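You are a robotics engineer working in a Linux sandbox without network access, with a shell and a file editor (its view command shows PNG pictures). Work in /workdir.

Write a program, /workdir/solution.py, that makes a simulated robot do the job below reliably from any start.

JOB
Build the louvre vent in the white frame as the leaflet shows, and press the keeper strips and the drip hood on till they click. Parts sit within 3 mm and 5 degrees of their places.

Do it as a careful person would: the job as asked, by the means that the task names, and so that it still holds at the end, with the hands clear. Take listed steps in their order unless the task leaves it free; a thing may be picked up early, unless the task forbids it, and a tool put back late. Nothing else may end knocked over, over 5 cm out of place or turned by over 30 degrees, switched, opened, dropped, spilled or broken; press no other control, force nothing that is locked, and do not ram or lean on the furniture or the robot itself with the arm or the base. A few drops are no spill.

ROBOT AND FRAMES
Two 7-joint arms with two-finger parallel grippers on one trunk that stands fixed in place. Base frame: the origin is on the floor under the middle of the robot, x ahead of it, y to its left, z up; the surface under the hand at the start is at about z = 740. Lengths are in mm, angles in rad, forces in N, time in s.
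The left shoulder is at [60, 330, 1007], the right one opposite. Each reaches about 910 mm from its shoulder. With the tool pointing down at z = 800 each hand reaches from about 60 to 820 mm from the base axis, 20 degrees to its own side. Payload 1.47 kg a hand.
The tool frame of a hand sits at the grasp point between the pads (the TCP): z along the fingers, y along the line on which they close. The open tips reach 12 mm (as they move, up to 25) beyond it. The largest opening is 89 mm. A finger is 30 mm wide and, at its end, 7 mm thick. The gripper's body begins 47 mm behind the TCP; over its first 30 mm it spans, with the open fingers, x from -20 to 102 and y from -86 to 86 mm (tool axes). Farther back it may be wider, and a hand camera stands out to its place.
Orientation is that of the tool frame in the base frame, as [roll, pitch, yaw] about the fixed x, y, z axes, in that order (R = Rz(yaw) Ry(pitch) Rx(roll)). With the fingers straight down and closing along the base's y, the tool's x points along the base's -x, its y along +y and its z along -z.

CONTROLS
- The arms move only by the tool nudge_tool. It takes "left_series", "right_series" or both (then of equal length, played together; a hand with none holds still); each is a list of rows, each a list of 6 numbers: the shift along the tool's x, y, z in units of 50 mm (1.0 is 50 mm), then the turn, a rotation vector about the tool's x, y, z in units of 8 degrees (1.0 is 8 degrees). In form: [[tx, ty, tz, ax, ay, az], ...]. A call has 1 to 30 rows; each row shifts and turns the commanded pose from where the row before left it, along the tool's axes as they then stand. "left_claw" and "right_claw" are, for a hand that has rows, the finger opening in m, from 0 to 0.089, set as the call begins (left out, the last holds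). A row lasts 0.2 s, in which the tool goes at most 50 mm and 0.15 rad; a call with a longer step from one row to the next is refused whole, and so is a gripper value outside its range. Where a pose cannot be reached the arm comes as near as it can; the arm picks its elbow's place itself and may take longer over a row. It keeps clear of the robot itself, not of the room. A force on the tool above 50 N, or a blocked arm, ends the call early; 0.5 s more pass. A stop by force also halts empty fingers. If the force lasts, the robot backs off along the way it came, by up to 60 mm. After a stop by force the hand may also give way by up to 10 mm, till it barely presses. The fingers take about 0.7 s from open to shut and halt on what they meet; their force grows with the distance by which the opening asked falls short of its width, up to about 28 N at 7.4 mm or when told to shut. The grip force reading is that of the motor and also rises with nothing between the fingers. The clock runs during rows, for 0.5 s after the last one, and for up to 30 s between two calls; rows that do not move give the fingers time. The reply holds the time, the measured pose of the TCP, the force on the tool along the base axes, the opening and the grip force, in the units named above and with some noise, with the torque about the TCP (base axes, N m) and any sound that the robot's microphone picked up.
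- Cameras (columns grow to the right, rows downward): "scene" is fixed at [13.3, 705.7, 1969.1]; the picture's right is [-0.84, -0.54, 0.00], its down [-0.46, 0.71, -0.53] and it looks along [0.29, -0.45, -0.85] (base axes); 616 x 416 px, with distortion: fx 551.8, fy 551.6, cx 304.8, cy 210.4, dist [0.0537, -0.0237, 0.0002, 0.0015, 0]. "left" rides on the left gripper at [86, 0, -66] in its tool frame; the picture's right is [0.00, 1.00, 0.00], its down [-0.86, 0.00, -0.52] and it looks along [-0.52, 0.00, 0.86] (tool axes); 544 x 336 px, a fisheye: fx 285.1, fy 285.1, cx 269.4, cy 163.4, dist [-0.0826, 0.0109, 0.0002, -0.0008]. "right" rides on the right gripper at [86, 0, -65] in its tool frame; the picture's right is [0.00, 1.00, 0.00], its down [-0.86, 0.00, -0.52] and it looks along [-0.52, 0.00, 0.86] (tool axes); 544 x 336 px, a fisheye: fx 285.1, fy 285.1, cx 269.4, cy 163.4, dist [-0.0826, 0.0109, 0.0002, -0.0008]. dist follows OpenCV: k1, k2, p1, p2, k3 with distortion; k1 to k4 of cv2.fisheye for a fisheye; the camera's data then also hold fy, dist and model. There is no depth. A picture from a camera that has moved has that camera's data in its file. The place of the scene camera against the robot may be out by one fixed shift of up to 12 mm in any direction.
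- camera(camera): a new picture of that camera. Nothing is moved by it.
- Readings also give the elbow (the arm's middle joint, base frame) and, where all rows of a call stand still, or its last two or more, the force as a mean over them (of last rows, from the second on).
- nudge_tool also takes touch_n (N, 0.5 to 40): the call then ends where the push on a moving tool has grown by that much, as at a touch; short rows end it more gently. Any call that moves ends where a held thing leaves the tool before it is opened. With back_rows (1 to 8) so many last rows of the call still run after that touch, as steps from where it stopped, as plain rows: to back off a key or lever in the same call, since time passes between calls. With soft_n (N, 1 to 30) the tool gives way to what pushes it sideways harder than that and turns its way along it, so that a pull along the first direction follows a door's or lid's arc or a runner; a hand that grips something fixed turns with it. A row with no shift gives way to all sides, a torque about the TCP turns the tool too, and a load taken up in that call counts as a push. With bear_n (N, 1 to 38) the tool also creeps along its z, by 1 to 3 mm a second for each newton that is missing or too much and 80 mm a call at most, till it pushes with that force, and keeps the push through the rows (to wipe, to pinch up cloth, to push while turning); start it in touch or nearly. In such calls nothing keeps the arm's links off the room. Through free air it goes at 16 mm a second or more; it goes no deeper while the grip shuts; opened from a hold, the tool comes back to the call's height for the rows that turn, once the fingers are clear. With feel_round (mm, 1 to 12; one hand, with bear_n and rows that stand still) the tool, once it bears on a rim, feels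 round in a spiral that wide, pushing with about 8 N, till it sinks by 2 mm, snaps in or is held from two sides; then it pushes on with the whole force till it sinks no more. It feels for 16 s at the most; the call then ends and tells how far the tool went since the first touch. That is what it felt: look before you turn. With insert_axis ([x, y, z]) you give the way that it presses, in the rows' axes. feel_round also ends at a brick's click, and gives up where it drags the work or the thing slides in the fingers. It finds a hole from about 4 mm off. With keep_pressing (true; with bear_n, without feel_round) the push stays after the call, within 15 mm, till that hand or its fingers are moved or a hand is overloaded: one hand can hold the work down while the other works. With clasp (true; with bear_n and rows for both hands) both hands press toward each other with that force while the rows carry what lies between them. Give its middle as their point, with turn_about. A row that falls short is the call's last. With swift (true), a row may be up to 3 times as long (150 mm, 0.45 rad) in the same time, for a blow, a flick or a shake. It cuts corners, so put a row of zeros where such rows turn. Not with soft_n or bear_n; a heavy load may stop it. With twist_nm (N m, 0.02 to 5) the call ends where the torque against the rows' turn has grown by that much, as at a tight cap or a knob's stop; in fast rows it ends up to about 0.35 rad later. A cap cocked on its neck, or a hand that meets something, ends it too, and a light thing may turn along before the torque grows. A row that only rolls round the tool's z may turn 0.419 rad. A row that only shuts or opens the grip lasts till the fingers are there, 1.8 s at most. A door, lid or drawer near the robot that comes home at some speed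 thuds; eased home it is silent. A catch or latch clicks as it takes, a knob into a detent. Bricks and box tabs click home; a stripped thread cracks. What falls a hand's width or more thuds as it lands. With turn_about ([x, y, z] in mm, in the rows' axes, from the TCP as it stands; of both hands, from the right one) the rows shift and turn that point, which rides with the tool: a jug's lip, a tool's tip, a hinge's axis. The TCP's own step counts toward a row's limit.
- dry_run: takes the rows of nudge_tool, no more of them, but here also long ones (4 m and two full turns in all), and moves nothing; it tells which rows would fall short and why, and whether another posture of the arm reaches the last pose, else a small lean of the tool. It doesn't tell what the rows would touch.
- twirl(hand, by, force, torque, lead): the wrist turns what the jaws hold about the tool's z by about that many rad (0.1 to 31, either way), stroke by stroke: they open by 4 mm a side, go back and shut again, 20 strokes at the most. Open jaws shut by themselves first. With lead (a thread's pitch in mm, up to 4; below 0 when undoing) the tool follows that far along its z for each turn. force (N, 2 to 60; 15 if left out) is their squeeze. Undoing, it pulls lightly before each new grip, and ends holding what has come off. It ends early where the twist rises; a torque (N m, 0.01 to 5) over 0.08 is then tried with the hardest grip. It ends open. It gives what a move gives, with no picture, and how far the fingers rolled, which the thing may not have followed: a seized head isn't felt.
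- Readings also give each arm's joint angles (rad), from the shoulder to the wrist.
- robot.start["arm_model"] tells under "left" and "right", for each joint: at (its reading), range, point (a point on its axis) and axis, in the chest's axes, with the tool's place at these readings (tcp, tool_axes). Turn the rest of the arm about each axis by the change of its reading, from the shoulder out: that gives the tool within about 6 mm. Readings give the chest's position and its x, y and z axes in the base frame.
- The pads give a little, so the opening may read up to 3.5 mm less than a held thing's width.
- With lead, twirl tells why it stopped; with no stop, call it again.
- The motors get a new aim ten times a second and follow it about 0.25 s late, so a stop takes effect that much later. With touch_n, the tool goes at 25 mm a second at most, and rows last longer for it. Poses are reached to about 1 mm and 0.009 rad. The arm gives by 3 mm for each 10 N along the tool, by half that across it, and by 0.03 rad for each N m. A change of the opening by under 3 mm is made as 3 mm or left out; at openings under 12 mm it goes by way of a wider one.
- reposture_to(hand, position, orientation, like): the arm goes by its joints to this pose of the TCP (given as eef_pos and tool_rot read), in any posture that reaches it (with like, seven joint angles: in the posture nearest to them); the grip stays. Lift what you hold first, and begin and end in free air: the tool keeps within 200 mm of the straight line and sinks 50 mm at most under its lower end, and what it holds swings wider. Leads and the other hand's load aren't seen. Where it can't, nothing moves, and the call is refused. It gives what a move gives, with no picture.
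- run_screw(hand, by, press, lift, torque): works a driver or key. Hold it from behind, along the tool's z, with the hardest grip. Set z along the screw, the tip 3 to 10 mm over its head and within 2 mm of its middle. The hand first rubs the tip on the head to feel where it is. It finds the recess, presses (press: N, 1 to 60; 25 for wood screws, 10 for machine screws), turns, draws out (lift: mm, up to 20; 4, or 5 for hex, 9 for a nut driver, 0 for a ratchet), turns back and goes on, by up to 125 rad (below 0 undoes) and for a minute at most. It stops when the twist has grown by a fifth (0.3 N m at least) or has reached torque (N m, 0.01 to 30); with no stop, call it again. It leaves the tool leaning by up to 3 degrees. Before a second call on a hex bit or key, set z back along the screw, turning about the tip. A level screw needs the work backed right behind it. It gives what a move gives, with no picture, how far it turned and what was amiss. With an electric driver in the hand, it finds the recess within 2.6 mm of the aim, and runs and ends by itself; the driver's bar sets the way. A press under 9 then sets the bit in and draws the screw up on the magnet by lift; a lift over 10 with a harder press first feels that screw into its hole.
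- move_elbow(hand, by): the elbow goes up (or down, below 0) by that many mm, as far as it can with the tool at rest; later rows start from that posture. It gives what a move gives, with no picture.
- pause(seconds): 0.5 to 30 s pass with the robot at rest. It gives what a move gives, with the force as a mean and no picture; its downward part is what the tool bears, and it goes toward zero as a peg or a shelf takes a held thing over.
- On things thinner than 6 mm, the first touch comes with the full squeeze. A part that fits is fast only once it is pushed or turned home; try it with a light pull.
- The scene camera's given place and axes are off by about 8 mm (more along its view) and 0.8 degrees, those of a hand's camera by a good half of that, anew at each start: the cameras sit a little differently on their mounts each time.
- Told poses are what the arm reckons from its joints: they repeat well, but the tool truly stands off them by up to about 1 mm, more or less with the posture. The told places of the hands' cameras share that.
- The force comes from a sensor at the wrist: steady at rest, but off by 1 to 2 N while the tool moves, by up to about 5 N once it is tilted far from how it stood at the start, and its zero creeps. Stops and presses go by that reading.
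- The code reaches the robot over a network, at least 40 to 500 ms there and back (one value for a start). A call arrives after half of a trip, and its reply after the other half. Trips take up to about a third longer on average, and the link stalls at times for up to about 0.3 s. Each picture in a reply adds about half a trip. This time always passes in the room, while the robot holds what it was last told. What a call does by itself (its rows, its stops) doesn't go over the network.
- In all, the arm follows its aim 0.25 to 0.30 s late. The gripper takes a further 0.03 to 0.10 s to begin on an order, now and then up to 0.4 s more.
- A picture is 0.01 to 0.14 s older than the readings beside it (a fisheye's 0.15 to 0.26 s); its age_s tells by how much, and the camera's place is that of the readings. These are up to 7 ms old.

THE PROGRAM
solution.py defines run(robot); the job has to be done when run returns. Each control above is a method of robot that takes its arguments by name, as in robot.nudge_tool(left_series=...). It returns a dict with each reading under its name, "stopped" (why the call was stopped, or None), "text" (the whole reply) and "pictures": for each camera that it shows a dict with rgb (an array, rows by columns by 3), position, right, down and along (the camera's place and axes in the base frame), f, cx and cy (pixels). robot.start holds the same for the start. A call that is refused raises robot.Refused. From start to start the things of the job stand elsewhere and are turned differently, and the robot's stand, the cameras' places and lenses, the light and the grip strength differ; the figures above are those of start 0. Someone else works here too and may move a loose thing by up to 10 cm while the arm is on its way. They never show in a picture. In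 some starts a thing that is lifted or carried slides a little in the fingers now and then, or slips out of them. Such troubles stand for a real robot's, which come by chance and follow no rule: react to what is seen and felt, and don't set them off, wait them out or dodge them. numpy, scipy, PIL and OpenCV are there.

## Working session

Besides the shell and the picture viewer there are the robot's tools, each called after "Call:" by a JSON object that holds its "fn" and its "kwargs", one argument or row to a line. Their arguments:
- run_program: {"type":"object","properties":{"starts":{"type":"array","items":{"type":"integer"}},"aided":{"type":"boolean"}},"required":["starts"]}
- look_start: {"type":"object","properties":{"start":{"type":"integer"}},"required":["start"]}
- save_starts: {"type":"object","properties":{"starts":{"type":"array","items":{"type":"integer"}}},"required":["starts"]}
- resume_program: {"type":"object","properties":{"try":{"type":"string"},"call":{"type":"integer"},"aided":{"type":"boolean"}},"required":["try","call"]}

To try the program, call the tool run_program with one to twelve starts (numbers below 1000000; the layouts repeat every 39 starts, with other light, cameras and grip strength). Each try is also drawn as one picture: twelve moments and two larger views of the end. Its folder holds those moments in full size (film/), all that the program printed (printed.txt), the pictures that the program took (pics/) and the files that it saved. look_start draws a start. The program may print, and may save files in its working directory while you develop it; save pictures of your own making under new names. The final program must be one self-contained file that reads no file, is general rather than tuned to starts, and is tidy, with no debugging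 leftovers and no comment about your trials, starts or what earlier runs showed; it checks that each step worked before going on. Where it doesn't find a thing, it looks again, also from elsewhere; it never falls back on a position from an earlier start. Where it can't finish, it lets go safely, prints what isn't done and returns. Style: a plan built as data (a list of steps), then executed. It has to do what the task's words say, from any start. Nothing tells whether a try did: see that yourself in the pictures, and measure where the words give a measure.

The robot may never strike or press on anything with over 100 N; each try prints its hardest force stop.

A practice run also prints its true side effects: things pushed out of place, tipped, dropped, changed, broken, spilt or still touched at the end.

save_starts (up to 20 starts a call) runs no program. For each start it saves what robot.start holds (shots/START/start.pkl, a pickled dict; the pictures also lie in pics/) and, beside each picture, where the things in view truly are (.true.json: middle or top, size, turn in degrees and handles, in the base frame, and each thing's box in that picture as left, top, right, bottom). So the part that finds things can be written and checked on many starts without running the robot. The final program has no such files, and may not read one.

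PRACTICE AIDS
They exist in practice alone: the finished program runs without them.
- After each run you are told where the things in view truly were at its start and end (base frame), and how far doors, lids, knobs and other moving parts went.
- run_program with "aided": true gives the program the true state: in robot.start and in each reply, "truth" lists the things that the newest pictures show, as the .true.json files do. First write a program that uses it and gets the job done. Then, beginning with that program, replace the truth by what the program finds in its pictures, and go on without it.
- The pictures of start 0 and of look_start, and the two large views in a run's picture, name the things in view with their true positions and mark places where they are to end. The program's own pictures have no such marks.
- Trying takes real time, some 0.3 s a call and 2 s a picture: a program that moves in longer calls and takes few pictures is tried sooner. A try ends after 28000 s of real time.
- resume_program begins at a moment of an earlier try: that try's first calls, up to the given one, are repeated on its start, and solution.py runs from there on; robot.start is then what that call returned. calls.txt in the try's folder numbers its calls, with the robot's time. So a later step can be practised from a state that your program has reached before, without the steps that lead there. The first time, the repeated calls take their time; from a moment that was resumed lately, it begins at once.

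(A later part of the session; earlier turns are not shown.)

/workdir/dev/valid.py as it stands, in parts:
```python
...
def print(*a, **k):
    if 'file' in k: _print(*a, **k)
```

```bash
cd /workdir && cat > tmp/seq.py <<'E'
import sys
for r in sys.argv[1:]:
    L=[l.split() for l in open(f'runs/{r}/calls.txt')]
    print('==',r); line=''; t0=0
    for i,l in enumerate(L):
        t=float(l[1]); c={'nudge_tool':'n','reposture_to':'R','pause':'p','camera':'C'}[l[3]]
        if c=='R' and line and not line.rstrip().split()[-1].startswith('R'): print(line); line=''
        if not line: line=f'{l[0]:>4} {t:6.0f}: '
        line+=f'{c}{t-t0:.1f} '; t0=t
    print(line)
E
python3 tmp/seq.py 056_start257 | cut -c1-260; ls runs/056_start257/film; grep -n "bear\|STOP\|TROUBLE\|==" runs/057_start257/log.txt | cut -c1-200
```

```text
== 056_start257
   1      6: R5.9 R1.8 p1.3 C0.1 
   5     11: R1.6 p1.3 C0.1 
   8     14: R1.9 p1.3 C0.1 
  11     17: R1.9 p1.3 C0.1 
  14     25: R5.9 R2.8 p1.3 C0.1 
  18     33: R4.2 p1.2 C0.2 
  21     36: R1.6 p1.2 C0.2 
  24     39: R1.8 p1.2 C0.2 
  27     45: R4.5 R2.7 p1.2 C0.1 
  31     52: R2.5 p1.2 C0.2 
  34     54: R1.5 p1.2 C0.2 
  37     59: R3.5 p1.3 C0.1 
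  40     64: R2.7 p1.3 C0.2 
  43     67: R1.9 p1.2 C0.2 
  46     74: R5.3 R5.0 p1.2 C0.2 
  50     83: R2.6 p1.3 C0.1 
  53     87: R2.9 p1.2 C0.2 
  56     90: R1.5 p1.2 C0.2 
  59     94: R2.4 p1.3 C0.1 
  62    101: R6.0 p1.3 C0.2 
  65    138: R35.0 R1.6 p1.3 C0.1 
  69    143: R2.6 p1.2 C0.2 
  72    146: R1.9 p1.2 C0.2 
  75    151: R2.8 R2.9 p1.3 C0.1 
  79    158: R3.3 p1.2 C0.2 
  82    162: R1.9 R1.8 p1.2 C0.2 
  86    187: R22.6 p1.2 C0.2 n2.1 
  90    193: R2.6 n1.1 n2.9 n1.1 n1.5 n1.3 n1.4 
  97    207: R4.5 n1.7 n1.1 p1.2 n1.9 p1.3 n4.2 p1.3 n1.3 n1.6 n1.6 n1.1 
 109    227: R1.1 n2.1 n3.5 n1.3 n2.0 n1.5 
 115    239: R2.0 p1.2 C0.2 n2.0 
 119    245: R2.6 n1.2 n2.9 n1.1 n1.5 n1.3 n1.3 
 126    257: R2.6 p1.3 C0.1 n2.6 n1.3 p1.3 n1.9 p1.2 n2.5 p1.4 n2.5 p1.2 n1.1 n1.7 n1.3 n1.1 
 142    284: R4.3 n1.5 n3.6 n1.2 n2.2 n1.5 
 148    296: R2.3 p1.2 C0.4 n2.0 
 152    302: R2.6 n1.1 n2.9 n1.1 n1.5 n1.3 n1.3 
 159    313: R2.0 p1.2 C0.2 n2.6 n1.1 p1.3 n1.8 p1.3 n2.5 p1.3 n2.5 p1.2 n1.1 n1.7 n1.3 n1.1 
 175    336: R0.9 n1.5 n3.4 n1.3 n1.9 
 180    347: R2.5 R2.7 R1.9 p1.2 C0.2 n1.7 
 186    358: R2.7 n1.2 n2.9 n1.1 n1.5 n1.5 n1.3 
 193    369: R2.4 R2.1 n1.7 n1.3 p1.2 n4.9 p1.3 n1.1 n1.7 n1.4 n1.0 
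 204    389: R1.6 n1.9 n3.5 n1.4 n2.2 n1.5 
 210    401: R2.0 p1.2 C0.2 n1.7 
 214    407: R2.6 n1.2 n2.9 n1.1 n1.4 n1.3 n1.3 
 221    418: R2.2 n1.7 n1.1 p1.3 n4.9 p1.3 n1.1 n1.8 n1.5 n1.1 
 231    435: R1.0 n1.8 n3.3 n1.4 n2.2 n1.5 
 237    448: R2.4 p1.3 C0.1 n2.5 
 241    454: R2.7 n1.1 n2.9 n1.1 n1.5 n1.3 n1.4 
 248    466: R2.2 n1.7 n1.1 p1.2 n4.9 p1.3 n1.1 n1.7 n1.3 n1.1 
 258    482: R0.9 n1.9 n3.3 n1.3 n2.0 n1.5 
 264    494: R1.8 p1.2 C0.2 n1.7 
 268    500: R2.6 n1.2 n2.9 n1.0 n1.5 n1.3 n1.3 
 275    511: R2.5 n1.7 n1.1 p1.2 n4.9 p1.4 n1.0 n1.8 n1.3 n1.1 
 285    528: R1.0 n1.9 n3.4 n1.3 n2.2 n1.5 
 291    540: R1.9 p1.3 C0.1 n1.8 
 295    546: R2.6 n1.1 n2.9 n1.1 n1.5 n1.3 n1.3 
 302    557: R2.0 R2.0 n1.7 n1.3 p1.3 n4.9 p1.3 n1.0 n1.7 n1.4 n1.0 
 313    576: R1.1 n1.9 n3.4 n1.3 n1.9 n1.4 
 319    588: R2.1 p1.3 C0.1 n1.7 
 323    594: R2.7 n1.1 n2.9 n1.1 n1.5 n1.3 n1.3 
 330    605: R2.7 n1.7 n1.1 p1.3 n4.9 p1.2 n1.1 n1.7 n1.3 n1.1 
 340    622: R1.0 n1.9 n3.4 n1.3 n1.8 n1.5 
 346    634: R2.3 p1.2 C0.1 n1.8 
 350    640: R2.6 n1.1 n2.9 n1.1 n1.5 n1.3 n1.3 
 357    651: R1.9 R2.0 n1.7 n1.3 p1.3 n3.3 p1.3 n1.1 n1.7 n1.1 n1.2 
 368    669: R2.0 n1.7 n3.4 n1.3 n2.6 n1.7 
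 374    682: R2.8 p1.2 C0.2 n2.6 
 378    689: R2.6 n1.5 n2.8 n1.1 n1.5 n1.3 n1.3 
 385    702: R3.1 n1.7 n1.1 p1.3 n2.7 n1.2 p1.3 n1.3 n1.3 n1.1 n1.1 n1.1 n1.1 n1.3 n1.1 n1.6 n1.2 n1.0 
 403    725: R1.0 n1.5 n3.4 n1.3 n1.5 n1.7 
 409    736: R1.8 p1.2 C0.2 n1.6 
 413    742: R2.7 n1.2 n2.9 n1.1 n1.7 n1.3 n1.2 
 420    753: R1.7 R2.2 n1.7 n1.1 p1.2 n2.5 n0.9 p1.3 n1.3 n1.3 n1.1 n1.0 n1.4 n1.0 n1.8 n1.1 n1.3 
 437    780: R4.7 n1.5 n3.5 n1.3 n6.4 
 442    798: R5.4 n1.5 
 444    802: R2.6 p1.3 C0.1 n1.7 
 448    808: R2.6 n4.9 n1.8 n1.0 n1.7 n0.9 n6.7 n6.7 n3.0 n1.9 n7.9 n1.7 
 460    848: R2.5 p1.3 C0.1 n1.7 
 464    854: R2.6 n4.9 n1.9 n0.9 n1.1 n2.5 n2.3 n3.1 
 472    874: R2.8 n1.5 
 474    879: R3.8 p1.3 C0.1 
 477    887: R6.4 n1.3 
 479    893: R4.6 p1.3 C0.2 n1.6 
 483    898: R2.6 n1.3 n2.9 n1.1 n1.5 n1.7 n1.6 
 490    912: R3.1 p1.3 C0.1 n2.2 n1.3 p1.3 n2.3 p1.2 n1.1 n1.7 n1.2 n1.1 
 502    932: R5.8 n1.5 n3.5 n1.5 n1.5 n1.5 n1.3 n1.4 n1.3 n1.2 
 512    948: R1.3 n1.4 n3.6 n1.3 n0.9 
 517    961: R5.6 
00_0s.png
01_25s.png
02_65s.png
03_94s.png
04_187s.png
05_234s.png
06_323s.png
07_401s.png
08_550s.png
09_682s.png
10_893s.png
11_961s.png
11: 85 == lay the insect screen into the frame t 157.1
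20:112 == stand a comb along the left wall t 224.7
30:145 == stand a comb along the right wall t 278.1
40:178 == slide slat 1 into its slots t 329.3
48:206 == slide slat 2 into its slots t 379.7
57:233 == slide slat 3 into its slots t 426.7
64:260 == slide slat 4 into its slots t 472.6
71:287 == slide slat 5 into its slots t 518.4
78:314 == slide slat 6 into its slots t 564.2
86:342 == start the last slat in its slots by the near wall and let it slide home t 611.4
93:370 == press a keeper strip onto the left comb t 658.6
99:395    bear [  0   0 -22] 5 [[-4, 2, 14], [-2, 2, 16], [-3, 2, 18], [1, 0, 1]]
102:403 == press a keeper strip onto the right comb t 709.4
109:429    bear [  0   0 -22] 6 [[-3, 3, 16], [0, 1, 16], [-1, 1, 16], [1, 0, 1]]
112:437 == press the drip hood onto the far wall t 764.3
123:487    bear [  0.   0. -38.] 5 [[-4, 1, 14], [-5, 2, 20], [-6, 3, 23], [0, -1, 0]]
```

```bash
cd /workdir && python3 tmp/seq.py 056_start261 | cut -c1-260; grep -h "STOP" runs/05[0-4]*/log.txt | cut -c1-200 | sed 's/^ *[0-9]* *//' | sort | uniq -c | sort -rn | head -20
```

```text
== 056_start261
   1      6: R5.9 R2.0 p1.4 C0.2 
   5     11: R1.8 p1.4 C0.2 
   8     15: R2.1 p1.4 C0.2 
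  11     19: R2.0 p1.3 C0.3 
  14     26: R6.0 R2.1 p1.4 C0.3 
  18     34: R3.6 p1.4 C0.2 
  21     37: R1.6 p1.4 C0.3 
  24     40: R1.9 p1.4 C0.2 
  27     47: R4.6 R2.3 p1.4 C0.2 
  31     53: R2.6 p1.4 C0.3 
  34     56: R1.5 p1.4 C0.2 
  37     61: R2.9 p1.3 C0.3 
  40     65: R2.9 p1.3 C0.3 
  43     69: R2.1 p1.3 C0.3 
  46     76: R5.2 R5.2 p1.4 C0.2 
  50     85: R2.8 p1.4 C0.2 
  53     90: R2.9 p1.4 C0.2 
  56     93: R1.7 p1.3 C0.3 
  59     97: R2.6 p1.4 C0.2 
  62    105: R6.2 p1.3 C0.3 
  65    141: R34.2 R1.8 p1.3 C0.3 
  69    147: R2.6 p1.3 C0.3 
  72    151: R2.5 R2.7 p1.4 C0.3 
  76    157: R1.7 p1.4 C0.3 
  79    162: R2.6 p1.3 C0.3 
  82    165: R2.0 R5.5 p1.4 C0.2 
  86    195: R22.8 p1.3 C0.3 n2.1 
  90    201: R2.7 n1.2 n3.0 n1.2 n1.6 n1.3 n1.4 
  97    214: R2.9 n1.8 n1.2 p1.4 n2.0 p1.4 n4.2 p1.3 n1.2 n1.8 n1.6 n1.2 
 109    234: R1.0 n2.2 n3.6 n1.4 n2.6 
 114    248: R4.0 R3.8 p1.4 C0.3 n2.1 
 119    258: R2.6 n1.2 n2.9 n1.4 n1.6 n1.4 n1.4 
 126    270: R1.6 p1.4 C0.3 n1.9 n1.2 p1.4 n2.1 p1.4 n2.4 p1.3 n3.1 n0.9 p1.4 n1.2 n1.7 n1.4 n1.2 
 143    295: R1.0 n1.6 n3.6 n1.3 n2.3 
 148    306: R2.7 n1.5 
 150    312: R4.3 p1.4 C0.2 n1.9 
 154    318: R2.7 n1.2 n3.0 n1.2 n1.6 n1.3 n1.4 
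 161    330: R2.1 p1.4 C0.2 n2.1 n2.2 p1.4 n1.9 p1.4 n2.3 p1.4 n2.0 n1.6 n1.5 n1.5 n1.2 p1.4 n1.2 n1.8 n1.4 n1.2 
 181    360: R1.0 n1.6 n3.5 n1.4 n2.0 
 186    372: R3.1 n1.8 
 188    377: R2.9 p1.4 C0.3 n1.9 
 192    383: R2.7 n1.2 n3.0 n1.2 n1.5 n1.4 n1.4 
 199    395: R2.2 n1.6 n1.7 
 202    400: R2.0 p1.3 C0.3 
 205    405: R3.2 p1.3 C0.3 
 208    409: R2.3 p1.3 C0.3 
 211    412: R1.6 p1.4 C0.2 
 214    419: R5.8 p1.4 C0.3 n13.4 
 218    437: R2.6 n1.1 n3.2 n1.4 n2.1 n1.7 n1.3 
 225    449: R1.2 p1.3 C0.3 
 228    454: R3.1 p1.4 C0.2 
 231    458: R2.3 p1.3 C0.3 
 234    461: R1.7 p1.4 C0.2 
 237    468: R5.8 p1.4 C0.2 n11.2 
 241    487: R5.8 n1.0 n3.2 n5.7 n1.6 n1.1 n1.2 n1.4 n1.4 
 250    508: R4.5 p1.4 C0.3 
 253    513: R3.3 p1.4 C0.3 
 256    517: R2.2 p1.3 C0.3 
 259    520: R1.6 p1.3 C0.3 
 262    528: R5.9 p1.4 C0.3 
 265    539: R10.0 n2.3 
 267    544: R2.8 p1.3 C0.3 
 270    548: R1.7 p1.3 C0.3 
 273    552: R2.7 p1.3 C0.3 
 276    557: R3.2 p1.3 C0.3 
 279    561: R2.6 p1.3 C0.3 n7.6 
 283    573: R2.5 n1.3 n3.0 n1.2 n1.5 n1.4 n1.2 
 290    584: R1.1 n1.8 n1.3 p1.5 n5.0 p1.4 n1.2 n1.7 n1.5 n1.1 
 300    601: R1.0 n1.8 n3.5 n1.6 n2.1 
 305    613: R3.4 R2.9 p1.3 C0.3 n1.8 
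 310    622: R2.8 n1.1 n3.0 n1.4 n1.5 n1.4 n1.4 
 317    635: R2.6 n1.8 n1.2 p1.3 n5.0 p1.4 n1.1 n1.8 n1.5 n1.1 
 327    652: R1.2 n1.8 n3.5 n1.5 n1.9 n1.6 
 333    664: R1.9 p1.4 C0.3 n1.8 
 337    671: R2.7 n1.2 n3.0 n1.1 n1.6 n1.4 n1.4 
 344    682: R2.0 R2.2 n1.7 n1.2 p1.3 n5.0 p1.4 n1.2 n1.7 n1.6 n1.2 
 355    702: R1.1 n1.8 n3.5 n1.3 n2.1 n1.6 
 361    714: R2.1 p1.4 C0.2 n1.9 
 365    721: R2.7 n1.2 n2.9 n1.2 n1.6 n1.3 n1.4 
 372    732: R2.1 R2.2 n1.7 n1.2 p1.4 n4.9 p1.4 n1.2 n1.7 n1.5 n1.1 
 383    752: R1.1 n1.8 n3.5 n1.4 n2.2 n1.5 
 389    764: R2.2 p1.3 C0.3 n1.9 
 393    770: R2.6 n1.2 n3.0 n1.4 n1.5 n1.4 n1.3 
 400    782: R2.1 R2.2 n1.8 n1.4 p1.4 n5.0 p1.3 n1.2 n1.9 n1.5 n1.1 
 411    802: R1.3 n1.8 n3.3 n1.4 n2.1 n1.5 
 417    815: R2.3 p1.4 C0.3 n1.8 
 421    821: R2.7 n1.2 n3.0 n1.2 n1.7 n1.4 n1.4 
 428    833: R2.0 R2.1 n1.8 n1.2 p1.3 n5.0 p1.4 n1.2 n1.7 n1.4 n1.2 
 439    852: R1.0 n1.8 n3.5 n1.3 n1.9 n1.5 
 445    864: R2.3 p1.4 C0.2 n1.9 
 449    871: R2.7 n1.2 n2.9 n1.2 n1.6 n1.4 n1.3 
 456    882: R2.0 R2.1 n1.8 n1.1 p1.4 n3.4 p1.4 n1.4 n1.8 n1.2 n1.2 
 467    901: R2.1 n1.8 n3.6 n1.4 n2.7 n1.6 
 473    914: R1.9 p1.3 C0.3 n1.9 
 477    920: R2.7 n1.4 n2.9 n1.2 n1.6 n1.3 n1.4 
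 484    932: R2.2 n1.7 n1.4 p1.4 n2.6 n1.4 p1.4 n1.3 n1.4 n1.1 n1.2 n1.2 n1.7 n1.2 n1.2 
 499    954: R1.0 n1.6 n3.3 n1.4 n4.0 n1.7 
 505    968: R2.2 R1.5 p1.4 C0.3 n1.4 n2.1 
 511    977: R2.7 n4.8 n2.6 n0.9 n1.9 n1.0 n2.2 n2.4 n1.4 
 520    997: R3.0 p1.4 C0.2 n1.7 
 524   1003: R2.7 n1.2 n3.1 n1.2 n1.6 n1.3 n1.7 
 531   1016: R2.6 n2.5 n1.2 p1.4 n2.6 n1.0 p1.4 n1.3 n1.4 n1.2 n1.1 n1.2 n1.2 n1.8 n1.1 n1.2 
 547   1043: R4.9 n1.6 n3.6 n1.3 n5.8 
 552   1060: R5.5 n1.6 
 554   1066: R4.3 p1.4 C0.2 n1.7 
 558   1072: R2.6 n5.0 n1.9 n1.0 n1.4 n6.8 n6.7 n5.0 n1.6 n2.9 
 568   1107: R2.4 n1.6 
 570   1112: R3.5 p1.3 C0.3 
 573   1116: R2.2 p1.4 C0.2 n1.7 
 577   1122: R2.7 n1.4 n2.9 n1.2 n1.6 n1.7 n1.6 
 584   1136: R3.5 p1.4 C0.2 n2.4 n1.3 p1.4 n2.5 n1.1 p1.3 n1.2 n1.7 n1.3 n1.4 
 597   1156: R2.8 n1.5 n3.2 n1.4 n1.6 n1.3 n1.4 n1.6 n1.4 n1.1 
 607   1171: R1.1 n1.5 n3.6 n1.4 n0.9 
 612   1182: R3.3 
      6 STOP stopped in row 4 (left hand): the held thing left the tool; the commanded pose is now the measured one
      6 STOP stopped in row 3 (left hand): the held thing left the tool; the commanded pose is now the measured one
      5 STOP stopped in row 1 (left hand): the held thing left the tool; the commanded pose is now the measured one
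      3 STOP stopped in row 4 (right hand): the held thing left the tool; the commanded pose is now the measured one
      3 STOP stopped (left hand): the held thing left the tool; the commanded pose is now the measured one
      1 STOP stopped in row 3 (right hand): the held thing left the tool; the commanded pose is now the measured one
      1 STOP stopped in row 2 (left hand): the held thing left the tool; the commanded pose is now the measured one
```

```bash
cd /workdir && cat > solution.py <<'E'
def run(robot):
    print(robot.start['text'][:900])
E
ls runs/056_start261/film runs/056_start261/pics | sed -n 1,200p | tr '\n' ' ' | cut -c1-1500
```

```text
runs/056_start261/film: 00_0s.png 01_40s.png 02_81s.png 03_105s.png 04_206s.png 05_286s.png 06_395s.png 07_557s.png 08_764s.png 09_897s.png 10_1055s.png 11_1182s.png  runs/056_start261/pics: 000_left.json 000_left.png 000_right.json 000_right.png 000_scene.json 000_scene.png 005_right.json 005_right.png 009_right.json 009_right.png 013_right.json 013_right.png 016_right.json 016_right.png 021_left.json 021_left.png 025_left.json 025_left.png 028_left.json 028_left.png 032_left.json 032_left.png 037_right.json 037_right.png 041_right.json 041_right.png 044_right.json 044_right.png 048_right.json 048_right.png 052_right.json 052_right.png 055_right.json 055_right.png 061_left.json 061_left.png 065_left.json 065_left.png 068_left.json 068_left.png 072_left.json 072_left.png 076_left.json 076_left.png 080_left.json 080_left.png 085_right.json 085_right.png 088_right.json 088_right.png 093_left.json 093_left.png 097_left.json 097_left.png 100_left.json 100_left.png 105_right.json 105_right.png 109_right.json 109_right.png 142_left.json 142_left.png 155_left.json 155_left.png 181_right.json 181_right.png 193_right.json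 193_right.png 223_left.json 223_left.png 238_left.json 238_left.png 241_left.json 241_left.png 244_left.json 244_left.png 247_left.json 247_left.png 251_left.json 251_left.png 263_left.json 263_left.png 266_left.json 266_left.png 269_left.json 269_left.png 272_left.json 272_left.png 276_left.json 276_left.png 290_left.json 290_left.png 293_left.json 293_left.png 296_
```

Call:
{"fn": "resume_program", "kwargs": {
  "try": "056_start257",
  "call": 459
}}

```text
start 257: the program ran to its end; ended at 846 s after 0 calls; force stops 1, the hardest at 50 N; side effects: none; picture: runs/058_start257/film.png
truly, at the start (base frame, mm): insect screen middle [510.0, -434.0, 748.0], turned -151.0 degrees; black slat comb middle [531.0, -176.0, 767.0], turned -90.0 degrees; black slat comb middle [656.0, -315.0, 763.0], turned -178.0 degrees; louvre slat middle [431.0, 255.0, 764.0], turned -90.0 degrees; louvre slat middle [461.0, 255.0, 764.0], turned -90.0 degrees; louvre slat middle [491.0, 255.0, 764.0], turned -90.0 degrees; louvre slat middle [521.0, 255.0, 764.0], turned -90.0 degrees; louvre slat middle [551.0, 255.0, 764.0], turned -90.0 degrees; louvre slat middle [581.0, 255.0, 764.0], turned -90.0 degrees; louvre slat middle [611.0, 255.0, 764.0], turned -90.0 degrees; white keeper strip middle [662.0, 292.0, 746.0], turned 2.0 degrees; white keeper strip middle [803.0, 295.0, 746.0], turned 75.0 degrees; drip hood middle [764.0, -332.0, 747.0], turned 29.0 degrees; label middle [579.0, 515.0, 815.0], turned -90.0 degrees; label feeder middle [617.0, 515.0, 777.0], turned -90.0 degrees
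truly, at the end (base frame, mm): insect screen middle [566.0, -15.0, 761.0], turned 90.0 degrees; black slat comb middle [566.0, -104.0, 776.0], turned -90.0 degrees; black slat comb middle [567.0, 73.0, 776.0], turned -90.0 degrees; louvre slat middle [543.0, -15.0, 779.0], turned 90.0 degrees; louvre slat middle [597.0, -15.0, 779.0], turned -90.0 degrees; louvre slat middle [651.0, -16.0, 779.0], turned 90.0 degrees; louvre slat middle [624.0, -15.0, 779.0], turned -90.0 degrees; louvre slat middle [570.0, -15.0, 779.0], turned -90.0 degrees; louvre slat middle [516.0, -15.0, 779.0], turned -90.0 degrees; louvre slat middle [489.0, -15.0, 779.0], turned 90.0 degrees; white keeper strip middle [567.0, 73.0, 803.0], turned 90.0 degrees; white keeper strip middle [566.0, -104.0, 803.0], turned 90.0 degrees; drip hood middle [428.0, -297.0, 747.0], turned 3.0 degrees; label middle [579.0, 515.0, 815.0], turned -90.0 degrees; mailer right front ear middle [437.0, 720.0, 741.0], turned to -0.0 degrees (shut 90.0, open 0.0); mailer right inner wall middle [521.0, 647.0, 741.0], turned to 0.0 degrees (shut 90.0, open 0.0)
truly, parts that move: mailer right front ear turns from 90 (shut) to 0 (open) degrees: -0 at the start, -0 to -0 on the way, -0 at the end; mailer right inner wall turns from 90 (shut) to 0 (open) degrees: 0 at the start, 0 to 0 on the way, 0 at the end
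time_s: 846.0
left_eef_pos: [300.3, 560.1, 1079.9]
left_tool_rot: [3.138, -0.002, 2.44]
left_ft_force: [0.2, -0.3, 0.6]
left_mean force: [0.15, -0.18, 0.65]
left_torque: [0.03, 0.02, 0.01]
left_finger_gap: 0.0
left_grip_force: 22.3
left_joint angles: [-0.553, -0.504, -0.159, 2.183, -0.079, 1.454, 1.758]
left_elbow: [-25.9, 287.2, 1289.1]
right_eef_pos: [422.7, -303.4, 876.9]
right_tool_rot: [-3.135, -0.028, 0.04]
right_ft_force: [1.1, 0.4, 0.3]
right_mean force: [0.82, 0.5, 0.22]
right_torque: [-0.06, 0.16, 0.03]
right_finger_gap: 88.8
right_grip_force: 0.1
right_joint angles: [-0.161, -0.248, 0.232, 2.581, 0.089, 0.777, -0.037]
right_elbow: [39.9, -314.9, 1303.9]
right joints allow a turn about the tool's z of: [3.84, -3.142]
chest position: [0.0, -0.1, 1007.0]
chest axes: [[1.0, 0.0, 0.0], [0.0, 1.0, 0.0], [0.0, 0.0, 1.0]]
stops so far: 1, the hardest at 50 N
```

Call:
{"fn": "resume_program", "kwargs": {
  "try": "056_start261",
  "call": 249
}}

```text
start 261: the program ran to its end; ended at 504 s after 0 calls; force stops 1, the hardest at 57 N; side effects: none; picture: runs/059_start261/film.png
truly, at the start (base frame, mm): insect screen middle [514.0, -388.0, 748.0], turned 125.0 degrees; black slat comb middle [531.0, -126.0, 767.0], turned -90.0 degrees; black slat comb middle [531.0, -178.0, 767.0], turned -90.0 degrees; louvre slat middle [431.0, 305.0, 764.0], turned -90.0 degrees; louvre slat middle [461.0, 305.0, 764.0], turned -90.0 degrees; louvre slat middle [491.0, 305.0, 764.0], turned -90.0 degrees; louvre slat middle [521.0, 305.0, 764.0], turned -90.0 degrees; louvre slat middle [551.0, 305.0, 764.0], turned -90.0 degrees; louvre slat middle [581.0, 305.0, 764.0], turned -90.0 degrees; louvre slat middle [611.0, 305.0, 764.0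], turned -90.0 degrees; white keeper strip middle [665.0, 322.0, 746.0], turned -3.0 degrees; white keeper strip middle [818.0, 394.0, 746.0], turned -13.0 degrees; drip hood middle [782.0, -321.0, 747.0], turned -13.0 degrees; label middle [579.0, 565.0, 815.0], turned -90.0 degrees; label feeder middle [617.0, 565.0, 777.0], turned -90.0 degrees
truly, at the end (base frame, mm): insect screen middle [567.0, 35.0, 761.0], turned -90.0 degrees; black slat comb middle [567.0, 124.0, 777.0], turned -90.0 degrees; black slat comb middle [567.0, -54.0, 777.0], turned -90.0 degrees; louvre slat middle [431.0, 305.0, 764.0], turned -90.0 degrees; louvre slat middle [651.0, 34.0, 779.0], turned -90.0 degrees; louvre slat middle [491.0, 305.0, 764.0], turned -90.0 degrees; louvre slat middle [521.0, 305.0, 764.0], turned -90.0 degrees; louvre slat middle [551.0, 305.0, 764.0], turned -90.0 degrees; louvre slat middle [581.0, 305.0, 764.0], turned -90.0 degrees; louvre slat middle [611.0, 305.0, 764.0], turned -90.0 degrees; white keeper strip middle [665.0, 322.0, 746.0], turned -3.0 degrees; white keeper strip middle [818.0, 394.0, 746.0], turned -13.0 degrees; drip hood middle [782.0, -321.0, 747.0], turned -13.0 degrees; leaflet middle [929.0, -6.0, 873.0], turned -87.0 degrees
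truly, parts that move: mailer right front ear turns from 90 (shut) to 0 (open) degrees: -0 at the start, -0 to -0 on the way, -0 at the end; mailer right inner wall turns from 90 (shut) to 0 (open) degrees: 0 at the start, 0 to 0 on the way, 0 at the end
time_s: 503.6
left_eef_pos: [657.3, 89.5, 869.6]
left_tool_rot: [-3.128, -0.009, 1.565]
left_ft_force: [0.4, -0.1, -0.1]
left_mean force: [0.36, -0.22, -0.09]
left_torque: [0.03, 0.07, 0.01]
left_finger_gap: 88.7
left_grip_force: 0.1
left_joint angles: [0.52, 0.714, -0.201, 1.314, 0.141, 1.145, 1.873]
left_elbow: [264.9, 223.8, 1194.9]
right_eef_pos: [300.9, -559.5, 1079.9]
right_tool_rot: [3.138, -0.002, -2.445]
right_ft_force: [0.2, 0.4, -0.2]
right_mean force: [0.11, 0.36, -0.2]
right_torque: [-0.05, 0.02, 0.01]
right_finger_gap: 0.0
right_grip_force: 22.4
right_joint angles: [-0.515, -0.501, -0.185, 2.178, -0.091, 1.461, 1.778]
right_elbow: [-28.1, -291.0, 1288.8]
left joints allow a turn about the tool's z of: [5.411, -1.396]
chest position: [0.1, -0.0, 1007.0]
chest axes: [[1.0, 0.0, 0.0], [0.0, 1.0, 0.0], [0.0, 0.0, 1.0]]
stops so far: 1, the hardest at 57 N
```

Call:
{"fn": "resume_program", "kwargs": {
  "try": "056_start257",
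  "call": 456
}}

```text
start 257: the program ran to its end; ended at 835 s after 0 calls; force stops 1, the hardest at 50 N; side effects: lv hood is still touched; picture: runs/060_start257/film.png
truly, at the start (base frame, mm): insect screen middle [510.0, -434.0, 748.0], turned -151.0 degrees; black slat comb middle [531.0, -176.0, 767.0], turned -90.0 degrees; black slat comb middle [656.0, -315.0, 763.0], turned -178.0 degrees; louvre slat middle [431.0, 255.0, 764.0], turned -90.0 degrees; louvre slat middle [461.0, 255.0, 764.0], turned -90.0 degrees; louvre slat middle [491.0, 255.0, 764.0], turned -90.0 degrees; louvre slat middle [521.0, 255.0, 764.0], turned -90.0 degrees; louvre slat middle [551.0, 255.0, 764.0], turned -90.0 degrees; louvre slat middle [581.0, 255.0, 764.0], turned -90.0 degrees; louvre slat middle [611.0, 255.0, 764.0], turned -90.0 degrees; white keeper strip middle [662.0, 292.0, 746.0], turned 2.0 degrees; white keeper strip middle [803.0, 295.0, 746.0], turned 75.0 degrees; drip hood middle [764.0, -332.0, 747.0], turned 29.0 degrees; label middle [579.0, 515.0, 815.0], turned -90.0 degrees; label feeder middle [617.0, 515.0, 777.0], turned -90.0 degrees
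truly, at the end (base frame, mm): insect screen middle [566.0, -15.0, 761.0], turned 90.0 degrees; black slat comb middle [566.0, -104.0, 776.0], turned -90.0 degrees; black slat comb middle [567.0, 73.0, 776.0], turned -90.0 degrees; louvre slat middle [543.0, -15.0, 779.0], turned 90.0 degrees; louvre slat middle [597.0, -15.0, 779.0], turned -90.0 degrees; louvre slat middle [651.0, -16.0, 779.0], turned 90.0 degrees; louvre slat middle [624.0, -15.0, 779.0], turned -90.0 degrees; louvre slat middle [570.0, -15.0, 779.0], turned -90.0 degrees; louvre slat middle [516.0, -15.0, 779.0], turned -90.0 degrees; louvre slat middle [489.0, -15.0, 779.0], turned 90.0 degrees; white keeper strip middle [567.0, 73.0, 803.0], turned 90.0 degrees; white keeper strip middle [566.0, -104.0, 803.0], turned 90.0 degrees; drip hood middle [427.0, -297.0, 748.0], turned 3.0 degrees; label middle [579.0, 515.0, 815.0], turned -90.0 degrees; mailer right front ear middle [437.0, 720.0, 741.0], turned to -0.0 degrees (shut 90.0, open 0.0); mailer right inner wall middle [521.0, 647.0, 741.0], turned to 0.0 degrees (shut 90.0, open 0.0)
truly, parts that move: mailer right front ear turns from 90 (shut) to 0 (open) degrees: -0 at the start, -0 to -0 on the way, -0 at the end; mailer right inner wall turns from 90 (shut) to 0 (open) degrees: 0 at the start, 0 to 0 on the way, 0 at the end
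time_s: 834.5
left_eef_pos: [300.2, 560.2, 1079.9]
left_tool_rot: [3.138, -0.002, 2.44]
left_ft_force: [0.3, -0.6, 0.6]
left_torque: [0.08, 0.03, 0.02]
left_finger_gap: 0.0
left_grip_force: 22.8
left_joint angles: [-0.553, -0.504, -0.159, 2.183, -0.079, 1.454, 1.758]
left_elbow: [-26.0, 286.9, 1288.9]
right_eef_pos: [426.1, -301.8, 773.5]
right_tool_rot: [-3.128, -0.026, 0.037]
right_ft_force: [-0.7, 1.3, 4.4]
right_torque: [0.01, 0.09, 0.03]
right_finger_gap: 16.4
right_grip_force: 15.3
right_joint angles: [-0.18, 0.063, 0.248, 2.646, -0.007, 0.408, 0.037]
right_elbow: [129.9, -330.0, 1296.2]
right joints allow a turn about the tool's z of: [2.967, -3.142]
chest position: [-0.1, 0.0, 1007.0]
chest axes: [[1.0, 0.0, 0.0001], [0.0, 1.0, -0.0001], [-0.0001, 0.0001, 1.0]]
stops so far: 1, the hardest at 50 N
stopped in row 12 (right hand): the force on the tool changed by as much as was ask
```

Call:
{"fn": "resume_program", "kwargs": {
  "try": "056_start261",
  "call": 244
}}

```text
start 261: the program ran to its end; ended at 497 s after 0 calls; force stops 0; side effects: lv slat2 is still touched; picture: runs/061_start261/film.png
truly, at the start (base frame, mm): insect screen middle [514.0, -388.0, 748.0], turned 125.0 degrees; black slat comb middle [531.0, -126.0, 767.0], turned -90.0 degrees; black slat comb middle [531.0, -178.0, 767.0], turned -90.0 degrees; louvre slat middle [431.0, 305.0, 764.0], turned -90.0 degrees; louvre slat middle [461.0, 305.0, 764.0], turned -90.0 degrees; louvre slat middle [491.0, 305.0, 764.0], turned -90.0 degrees; louvre slat middle [521.0, 305.0, 764.0], turned -90.0 degrees; louvre slat middle [551.0, 305.0, 764.0], turned -90.0 degrees; louvre slat middle [581.0, 305.0, 764.0], turned -90.0 degrees; louvre slat middle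 [611.0, 305.0, 764.0], turned -90.0 degrees; white keeper strip middle [665.0, 322.0, 746.0], turned -3.0 degrees; white keeper strip middle [818.0, 394.0, 746.0], turned -13.0 degrees; drip hood middle [782.0, -321.0, 747.0], turned -13.0 degrees; label middle [579.0, 565.0, 815.0], turned -90.0 degrees; label feeder middle [617.0, 565.0, 777.0], turned -90.0 degrees
truly, at the end (base frame, mm): insect screen middle [567.0, 35.0, 761.0], turned -90.0 degrees; black slat comb middle [567.0, 123.0, 777.0], turned -90.0 degrees; black slat comb middle [567.0, -54.0, 777.0], turned -90.0 degrees; louvre slat middle [431.0, 305.0, 764.0], turned -90.0 degrees; louvre slat middle [652.0, 34.0, 780.0], turned -90.0 degrees; louvre slat middle [491.0, 305.0, 764.0], turned -90.0 degrees; louvre slat middle [521.0, 305.0, 764.0], turned -90.0 degrees; louvre slat middle [551.0, 305.0, 764.0], turned -90.0 degrees; louvre slat middle [581.0, 305.0, 764.0], turned -90.0 degrees; louvre slat middle [611.0, 305.0, 764.0], turned -90.0 degrees; white keeper strip middle [665.0, 322.0, 746.0], turned -3.0 degrees; white keeper strip middle [818.0, 394.0, 746.0], turned -13.0 degrees; drip hood middle [782.0, -321.0, 747.0], turned -13.0 degrees; leaflet middle [929.0, -6.0, 873.0], turned -87.0 degrees
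truly, parts that move: mailer right front ear turns from 90 (shut) to 0 (open) degrees: -0 at the start, -0 to -0 on the way, -0 at the end; mailer right inner wall turns from 90 (shut) to 0 (open) degrees: 0 at the start, 0 to 0 on the way, 0 at the end
time_s: 496.9
left_eef_pos: [658.7, 89.6, 807.6]
left_tool_rot: [3.14, -0.003, 1.565]
left_ft_force: [4.1, -1.4, -1.9]
left_mean force: [3.9, -1.34, -1.64]
left_torque: [0.05, -0.14, 0.04]
left_finger_gap: 34.8
left_grip_force: 27.6
left_joint angles: [0.52, 0.777, -0.19, 1.393, 0.155, 0.984, 1.862]
left_elbow: [274.9, 217.8, 1179.9]
right_eef_pos: [301.0, -559.6, 1079.8]
right_tool_rot: [3.138, -0.002, -2.445]
right_ft_force: [0.0, 0.1, 0.3]
right_mean force: [-0.01, 0.05, 0.27]
right_torque: [0.0, 0.0, 0.01]
right_finger_gap: 0.0
right_grip_force: 22.4
right_joint angles: [-0.515, -0.501, -0.185, 2.178, -0.091, 1.461, 1.778]
right_elbow: [-28.1, -291.0, 1288.8]
left joints allow a turn about the tool's z of: [5.411, -1.396]
chest position: [0.2, -0.0, 1007.0]
chest axes: [[1.0, 0.0, -0.0001], [0.0, 1.0, 0.0], [0.0001, 0.0, 1.0]]
```

```bash
cd /workdir && cat > solution.py <<'E'
def run(robot):
    print('\n'.join(l for l in robot.start['text'].split('\n') if not l.startswith(('left', 'chest'))))
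E
cat src/f_bench.py
```

```text
# ---------------------------------------------------------------- getting about and looking

AIR = 105     # hands travel so high over the table
REACH = 1000  # and get at nothing farther ahead than this
LIKELY = 0.45  # the least merit with which a part that is sought from close by counts as found
SURE = 2.0     # the merit of a part that has been in a hand, or seen from all sides
CLEAR = 140    # a hunt whose best find has less merit goes on from elsewhere


def obstacle(shape):
    return Kind('obstacle', shape, shape, '', 0, [])


def block(*limits):
    return obstacle(Shape([box(*limits)], 20))


RACKS = {SLAT: block(-62, 62, -15, 15, 0, SLAT_RACK_HEIGHT), COMB: block(-58, 58, -20, 20, 0, 16)}
TABLE_TOP, ARM_BASE = block(-2, 900, -900, 900, -40, 0), block(-75, 75, -75, 75, -300, 60)


class Bench:
    """The two hands and what they know of the table."""

    def __init__(self, robot):
        readings = dict(robot.start)
        self.hands = [Hand(robot, side, readings) for side in ('right', 'left')]
        self.table, self.frame, self.top = TABLE_HEIGHT, None, None
        self.fixed, self.loose, self.racks = [], [], {}
        self.bases = [Thing(ARM_BASE, shift(*hand.shoulder)) for hand in self.hands]

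    def things(self, but=None):
        return [thing for thing in self.fixed + self.loose if thing is not but]

    def obstacles(self, but):
        return [*self.things(but), *self.racks.values(), *self.bases]

    @staticmethod
    def bodies(gap, load, tool):
        return [(hand_shape(round(gap)), tool)] + ([(load.kind.hull, tool @ load.pose)] if load else [])

    def height(self, gap, load, tool):
        """How far the lowest point of a hand and its load is over the table."""
        return min(moved(pose, shape.points)[:, 2].min() for shape, pose in self.bodies(gap, load, tool)) - self.table

    def on_table(self, pose):
        return shift(*pose[:2, 3], self.table) @ turn('z', heading(pose))

    def raised(self, gap, load, tool):
        return shift(z=max(0, AIR - self.height(gap, load, tool))) @ tool

    def is_free(self, hand, postures):
        """Whether arm, hand and load stay in free air in all of these postures."""
        tall = self.fixed + [Thing(obstacle(shape), pose) for other in self.hands if other is not hand and other.load
                             for shape, pose in self.bodies(other.gap, other.load, other.pose)]
        for tool, elbow, wrist in zip(*hand.chain(postures)):
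            links = np.vstack([np.linspace(elbow, wrist, 5), np.linspace(wrist, (tool @ shift(z=-150))[:3, 3], 3)])
            if self.height(hand.gap, hand.load, tool) < AIR - 22 or links[:, 2].min() < self.table + 140:
                return False
            if any(thing.distance(links).min() < 70 for thing in tall):
                return False
            if any(clearance(*body, tall) < 10 for body in self.bodies(hand.gap, hand.load, tool)):
                return False
        return True

    def routes(self, hand, end):
        """Yields the straight swing, then detours that pass higher and nearer to the shoulder."""
        yield [end]
        middle = (hand.joints + end) / 2
        for tool in hand.chain(np.array([middle, hand.joints, end]))[0]:
            inward = unit((hand.shoulder - tool[:3, 3]) * [1, 1, 0])
            for up, back in ((60, 0), (60, 80), (140, 80), (140, 170), (220, 220)):
                options = hand.postures(shift(*inward * back) @ shift(z=up) @ self.raised(hand.gap, hand.load, tool))
                if len(options):
                    yield [options[norm(options - middle, axis=1).argmin()], end]
        yield [hand.rest, end]

    def free_routes(self, hand, end):
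        for route in self.routes(hand, end):
            if self.is_free(hand, np.vstack([np.linspace(a, b, 16)[1:] for a, b in zip([hand.joints, *route], route)])):
                yield route

    def swing_to(self, hand, postures, opening=None):
        """Lifts the hand into free air, sets its opening, and swings it to the first posture that it can get to."""
        lifted = self.raised(hand.gap, hand.load, hand.aim)
        if lifted[2, 3] > hand.aim[2, 3] + 5:
            hand.move(lifted, stride=25)
        if opening is not None and abs(hand.gap - opening) > 1:
            hand.grip(opening)
        for joints in postures:
            for route in itertools.islice(self.free_routes(hand, joints), 2):
                with contextlib.suppress(hand.robot.Refused):
                    for posture in route:
                        hand.swing(posture)
                    return
        raise Trouble(f'the {hand.side} hand finds no free way')

    def park(self, but=None):
        for hand in self.hands:
            if hand is not but and abs(hand.joints - hand.rest).max() > 0.2:
                self.swing_to(hand, [hand.rest])

    def travel(self, hand, tools, opening=None):
        """Takes the hand to the first pose, ready for the others; the other hand makes room."""
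        self.park(but=hand)
        self.swing_to(hand, hand.ranked_postures(tools, hand.joints), opening)

    def viewpoints(self, hand, point, distance, tilts):
        """Yields strain and tool pose for the ways in which the hand's camera can look at a point."""
        for azimuth, tilt in itertools.product(range(-180, 180, 30), tilts):
            back = (turn('z', azimuth) @ turn('y', -tilt))[:3, 2]
            tool = camera_at(point + distance * back, azimuth, tilt + 6)
            strain = hand.effort(tool)
            if strain < 6 and self.height(WIDE_OPEN, None, tool) > AIR \
                    and clearance(hand_shape(WIDE_OPEN), tool, self.fixed) > 35:
                yield strain + norm(difference(hand.aim, tool)[3:]) / 300, tool

    def look(self, point, count=1, distance=280, tilts=(5, 20, 35), hands=None):
        """Pictures of a point from up to so many sides, taken by the hand that gets there more easily."""
        choices = {hand: [] for hand in hands or self.hands}
        for distance, tilts in ((distance, tilts), (distance + 80, (35, 50)), (distance + 180, (50, 60))):
            for hand in choices if max(map(len, choices.values())) < count else ():
                choices[hand] += self.viewpoints(hand, point, distance, tilts)
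        hand, views = max(choices.items(), key=lambda choice: sum(1 / (1 + strain) for strain, _ in choice[1]))
        chosen = []
        while views and len(chosen) < count:
            scores = [min([norm(difference(tool, other)[3:]) for other in chosen], default=0) / 20 - strain
                      for strain, tool in views]
            chosen.append(views.pop(np.argmax(scores))[1])
        return self.pictures(hand, sorted(chosen, key=heading))

    def pictures(self, hand, tools):
        shots = []
        for tool in tools:
            with contextlib.suppress(Trouble):
                self.travel(hand, [tool], WIDE_OPEN)
                shots.append(hand.shoot())
        return shots

    def sweep(self, x):
        """Pictures of the whole table from higher up than anything on it."""
        views = ((400, -15, 15), (140, 0, 15), (140, 0, 42), (300, -15, 42))
        return [shot for hand in self.hands for shot in self.pictures(
            hand, [camera_at((x, y * hand.outward, 1150), azimuth * hand.outward, tilt) for y, azimuth, tilt in views])]

    def find_frame(self):
        """Finds the frame and calibrates both arms and their cameras on it, keeping off whatever stands behind it."""
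        shots = []
        for x, least_support in ((430, 0.8), (500, 0.77), (360, 0.72)):
            shots += self.sweep(x)
            for frame in search(FRAME, 1, shots, (300, 850, -350, 400), self.table, [])[:1]:
                self.fixed = [frame, Thing(LEAFLET, frame.pose @ shift(140) @ turn('z', -90))]
                for hand in self.hands:
                    shots += self.look(frame.pose[:3, 3] + [0, 0, 30], 6, 290, (5, 20, 35, 50), [hand])
                pose = calibrate(self.hands, shots, FRAME.shape, frame.pose, least_support)
                if pose is not None:
                    frame.pose, self.frame, self.table = pose, frame, pose[2, 3]
                    return shots
        raise Trouble('the frame is not to be found')

    def scan(self, count=1, distance=330):
        """Pictures of the table all round the frame."""
        spots = ((-40, -300), (250, -300), (250, 0), (250, 300), (-40, 280), (-130, 0))
        return [shot for x, y in spots for shot in self.look(self.frame.pose[:3, 3] + [x, y, 0], count, distance)]

    def table_area(self):
        return np.array([(self.top.pose[0, 3], REACH), (-640, 700)])

    def is_over_table(self, point, margin=0):
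        low, high = self.table_area().T
        return ((point[:2] > low + margin) & (point[:2] < high - margin)).all()

    def seek(self, kind, count, shots, area, others):
        """Parts that stand upright in the area, the surest first. They may overhang the table's edge."""
        found = search(kind, count, shots, area.ravel() - [70, 0, 0, 0], self.table, others)
        return [part for part in found if self.is_over_table(part.middle())]

    def survey(self):
        """Finds the frame, the leaflet, the table's edge and the parts."""
        shots = self.find_frame()
        behind = (self.frame.pose[0, 3], 1080, -640, 700)
        for leaflet in search(LEAFLET, 1, shots, behind, self.table, [self.frame])[:1]:
            self.fixed = [self.frame, leaflet]
        shots += self.scan()
        self.top = Thing(TABLE_TOP, table_edge(shots, self.frame.pose))
        for kind, count in NEEDED.items():
            self.loose += self.seek(kind, count, shots, self.table_area(), self.things())[:count]
        for part in self.loose:
            self.note_rack(part)

    def note_rack(self, part):
        """A slat or comb that has not been touched yet and stands a little over the table stands in a rack."""
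        if part.home is None:
            self.racks.pop(part, None)
            if part.kind in RACKS and part in self.loose and not part.astray and part.pose[2, 3] > self.table + 2:
                self.racks[part] = Thing(RACKS[part.kind], self.on_table(part.pose))

    def confirm(self, part, shots):
        """Corrects the part's pose from close by; tells whether it is there at all.

        Unless the part has been moved, its heading is better known from the many earlier pictures.
        """
        shape, others, trials = part.kind.shape, self.things(part), []
        for across, angle in ((0, 0), (5, 0), (-5, 0), (10, 0), (-10, 0), (0, 6), (0, -6)):
            rough = fit_on_plane(shots, shape, part.pose @ slide((0, across, 0, angle)), others, (5, 3, 1.5))[0]
            trials.append(fit_on_plane(shots, shape, slid_along(shots, shape, rough, others), others, (2, 1, 0.7)))
        new_pose, new_fit = max(trials, key=lambda trial: trial[1].support)
        pose, fit = fit_on_plane(shots, shape, part.pose, others, (2, 1.5, 1, 1), (3, 3, 1, 0.005))
        if new_fit.support > fit.support + (0 if norm(difference(pose, new_pose)) > 3 else 0.15):
            pose, fit = new_pose, new_fit
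        if fit.support > 0.52:
            part.pose = pose
            self.note_rack(part)
        return fit.support > 0.52

    def hunt(self, kind, shots, area, others):
        """The poses, however it lies, that a part may have within the area; the likeliest first."""
        guesses = self.seek(kind, 1, shots, area, others)[:2]
        finds = Hunt(kind, shots, self.table, others, self.racks.values()).finds(area.ravel(), guesses) if shots else []
        return [find for find in finds + guesses if self.is_over_table(find.middle())]

    def hunt_near(self, part, point):
        """Looks from all sides at a point and hunts for the part round it; its neighbours may have been pushed."""
        limits = self.table_area()
        spot = np.r_[np.clip(point[:2], *(limits + [20, -20]).T), self.table]
        shots = self.look(spot, 5)
        for other in self.loose:
            if other is not part and not other.astray and other.kind is not SLAT and other.distance(spot) < 90:
                self.confirm(other, shots)
        area = np.clip(spot[:2, None] + [-230, 230], limits[:, :1], limits[:, 1:])
        return self.hunt(part.kind, shots, area, self.things(part))

    def find_again(self, part):
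        """Looks for a part round the place where it was last seen; tells whether it is found."""
        found = []
        for offset in ((0, 0, 0), (100, 0, 0), (-100, 0, 0)):
            if all(find.merit < CLEAR for find in found):
                found += self.hunt_near(part, part.middle() + part.pose[:3, :3] @ offset)
        best = max(found, key=lambda find: find.merit, default=None)
        if best is not None and best.merit > LIKELY:
            part.pose, part.merit, part.astray = best.pose, min(best.merit, SURE), best.astray
        else:
            self.loose.remove(part)
        self.note_rack(part)
        return part in self.loose
```

Call:
{"fn": "resume_program", "kwargs": {
  "try": "056_start257",
  "call": 456
}}

```text
start 257: the program ran to its end; ended at 835 s after 0 calls; force stops 0; side effects: lv hood is still touched; picture: runs/062_start257/film.png
truly, at the start (base frame, mm): insect screen middle [510.0, -434.0, 748.0], turned -151.0 degrees; black slat comb middle [531.0, -176.0, 767.0], turned -90.0 degrees; black slat comb middle [656.0, -315.0, 763.0], turned -178.0 degrees; louvre slat middle [431.0, 255.0, 764.0], turned -90.0 degrees; louvre slat middle [461.0, 255.0, 764.0], turned -90.0 degrees; louvre slat middle [491.0, 255.0, 764.0], turned -90.0 degrees; louvre slat middle [521.0, 255.0, 764.0], turned -90.0 degrees; louvre slat middle [551.0, 255.0, 764.0], turned -90.0 degrees; louvre slat middle [581.0, 255.0, 764.0], turned -90.0 degrees; louvre slat middle [611.0, 255.0, 764.0], turned -90.0 degrees; white keeper strip middle [662.0, 292.0, 746.0], turned 2.0 degrees; white keeper strip middle [803.0, 295.0, 746.0], turned 75.0 degrees; drip hood middle [764.0, -332.0, 747.0], turned 29.0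 degrees; label middle [579.0, 515.0, 815.0], turned -90.0 degrees; label feeder middle [617.0, 515.0, 777.0], turned -90.0 degrees
truly, at the end (base frame, mm): insect screen middle [566.0, -15.0, 761.0], turned 90.0 degrees; black slat comb middle [566.0, -104.0, 776.0], turned -90.0 degrees; black slat comb middle [567.0, 73.0, 776.0], turned -90.0 degrees; louvre slat middle [543.0, -15.0, 779.0], turned 90.0 degrees; louvre slat middle [597.0, -15.0, 779.0], turned -90.0 degrees; louvre slat middle [651.0, -16.0, 779.0], turned 90.0 degrees; louvre slat middle [624.0, -15.0, 779.0], turned -90.0 degrees; louvre slat middle [570.0, -15.0, 779.0], turned -90.0 degrees; louvre slat middle [516.0, -15.0, 779.0], turned -90.0 degrees; louvre slat middle [489.0, -15.0, 779.0], turned 90.0 degrees; white keeper strip middle [567.0, 73.0, 803.0], turned 90.0 degrees; white keeper strip middle [566.0, -104.0, 803.0], turned 90.0 degrees; drip hood middle [427.0, -297.0, 748.0], turned 3.0 degrees; label middle [579.0, 515.0, 815.0], turned -90.0 degrees; mailer right front ear middle [437.0, 720.0, 741.0], turned to -0.0 degrees (shut 90.0, open 0.0); mailer right inner wall middle [521.0, 647.0, 741.0], turned to 0.0 degrees (shut 90.0, open 0.0)
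truly, parts that move: mailer right front ear turns from 90 (shut) to 0 (open) degrees: -0 at the start, -0 to -0 on the way, -0 at the end; mailer right inner wall turns from 90 (shut) to 0 (open) degrees: 0 at the start, 0 to 0 on the way, 0 at the end
time_s: 834.5
right_eef_pos: [426.1, -301.8, 773.5]
right_tool_rot: [-3.128, -0.026, 0.037]
right_ft_force: [-0.7, 1.3, 4.4]
right_torque: [0.01, 0.09, 0.03]
right_finger_gap: 16.4
right_grip_force: 15.3
right_joint angles: [-0.18, 0.063, 0.248, 2.646, -0.007, 0.408, 0.037]
right_elbow: [129.9, -330.0, 1296.2]
right joints allow a turn about the tool's z of: [2.967, -3.142]
stops so far: 1, the hardest at 50 N
stopped in row 12 (right hand): the force on the tool changed by as much as was asked; the commanded pose now lies on the row's line, as far along as the tool got
```

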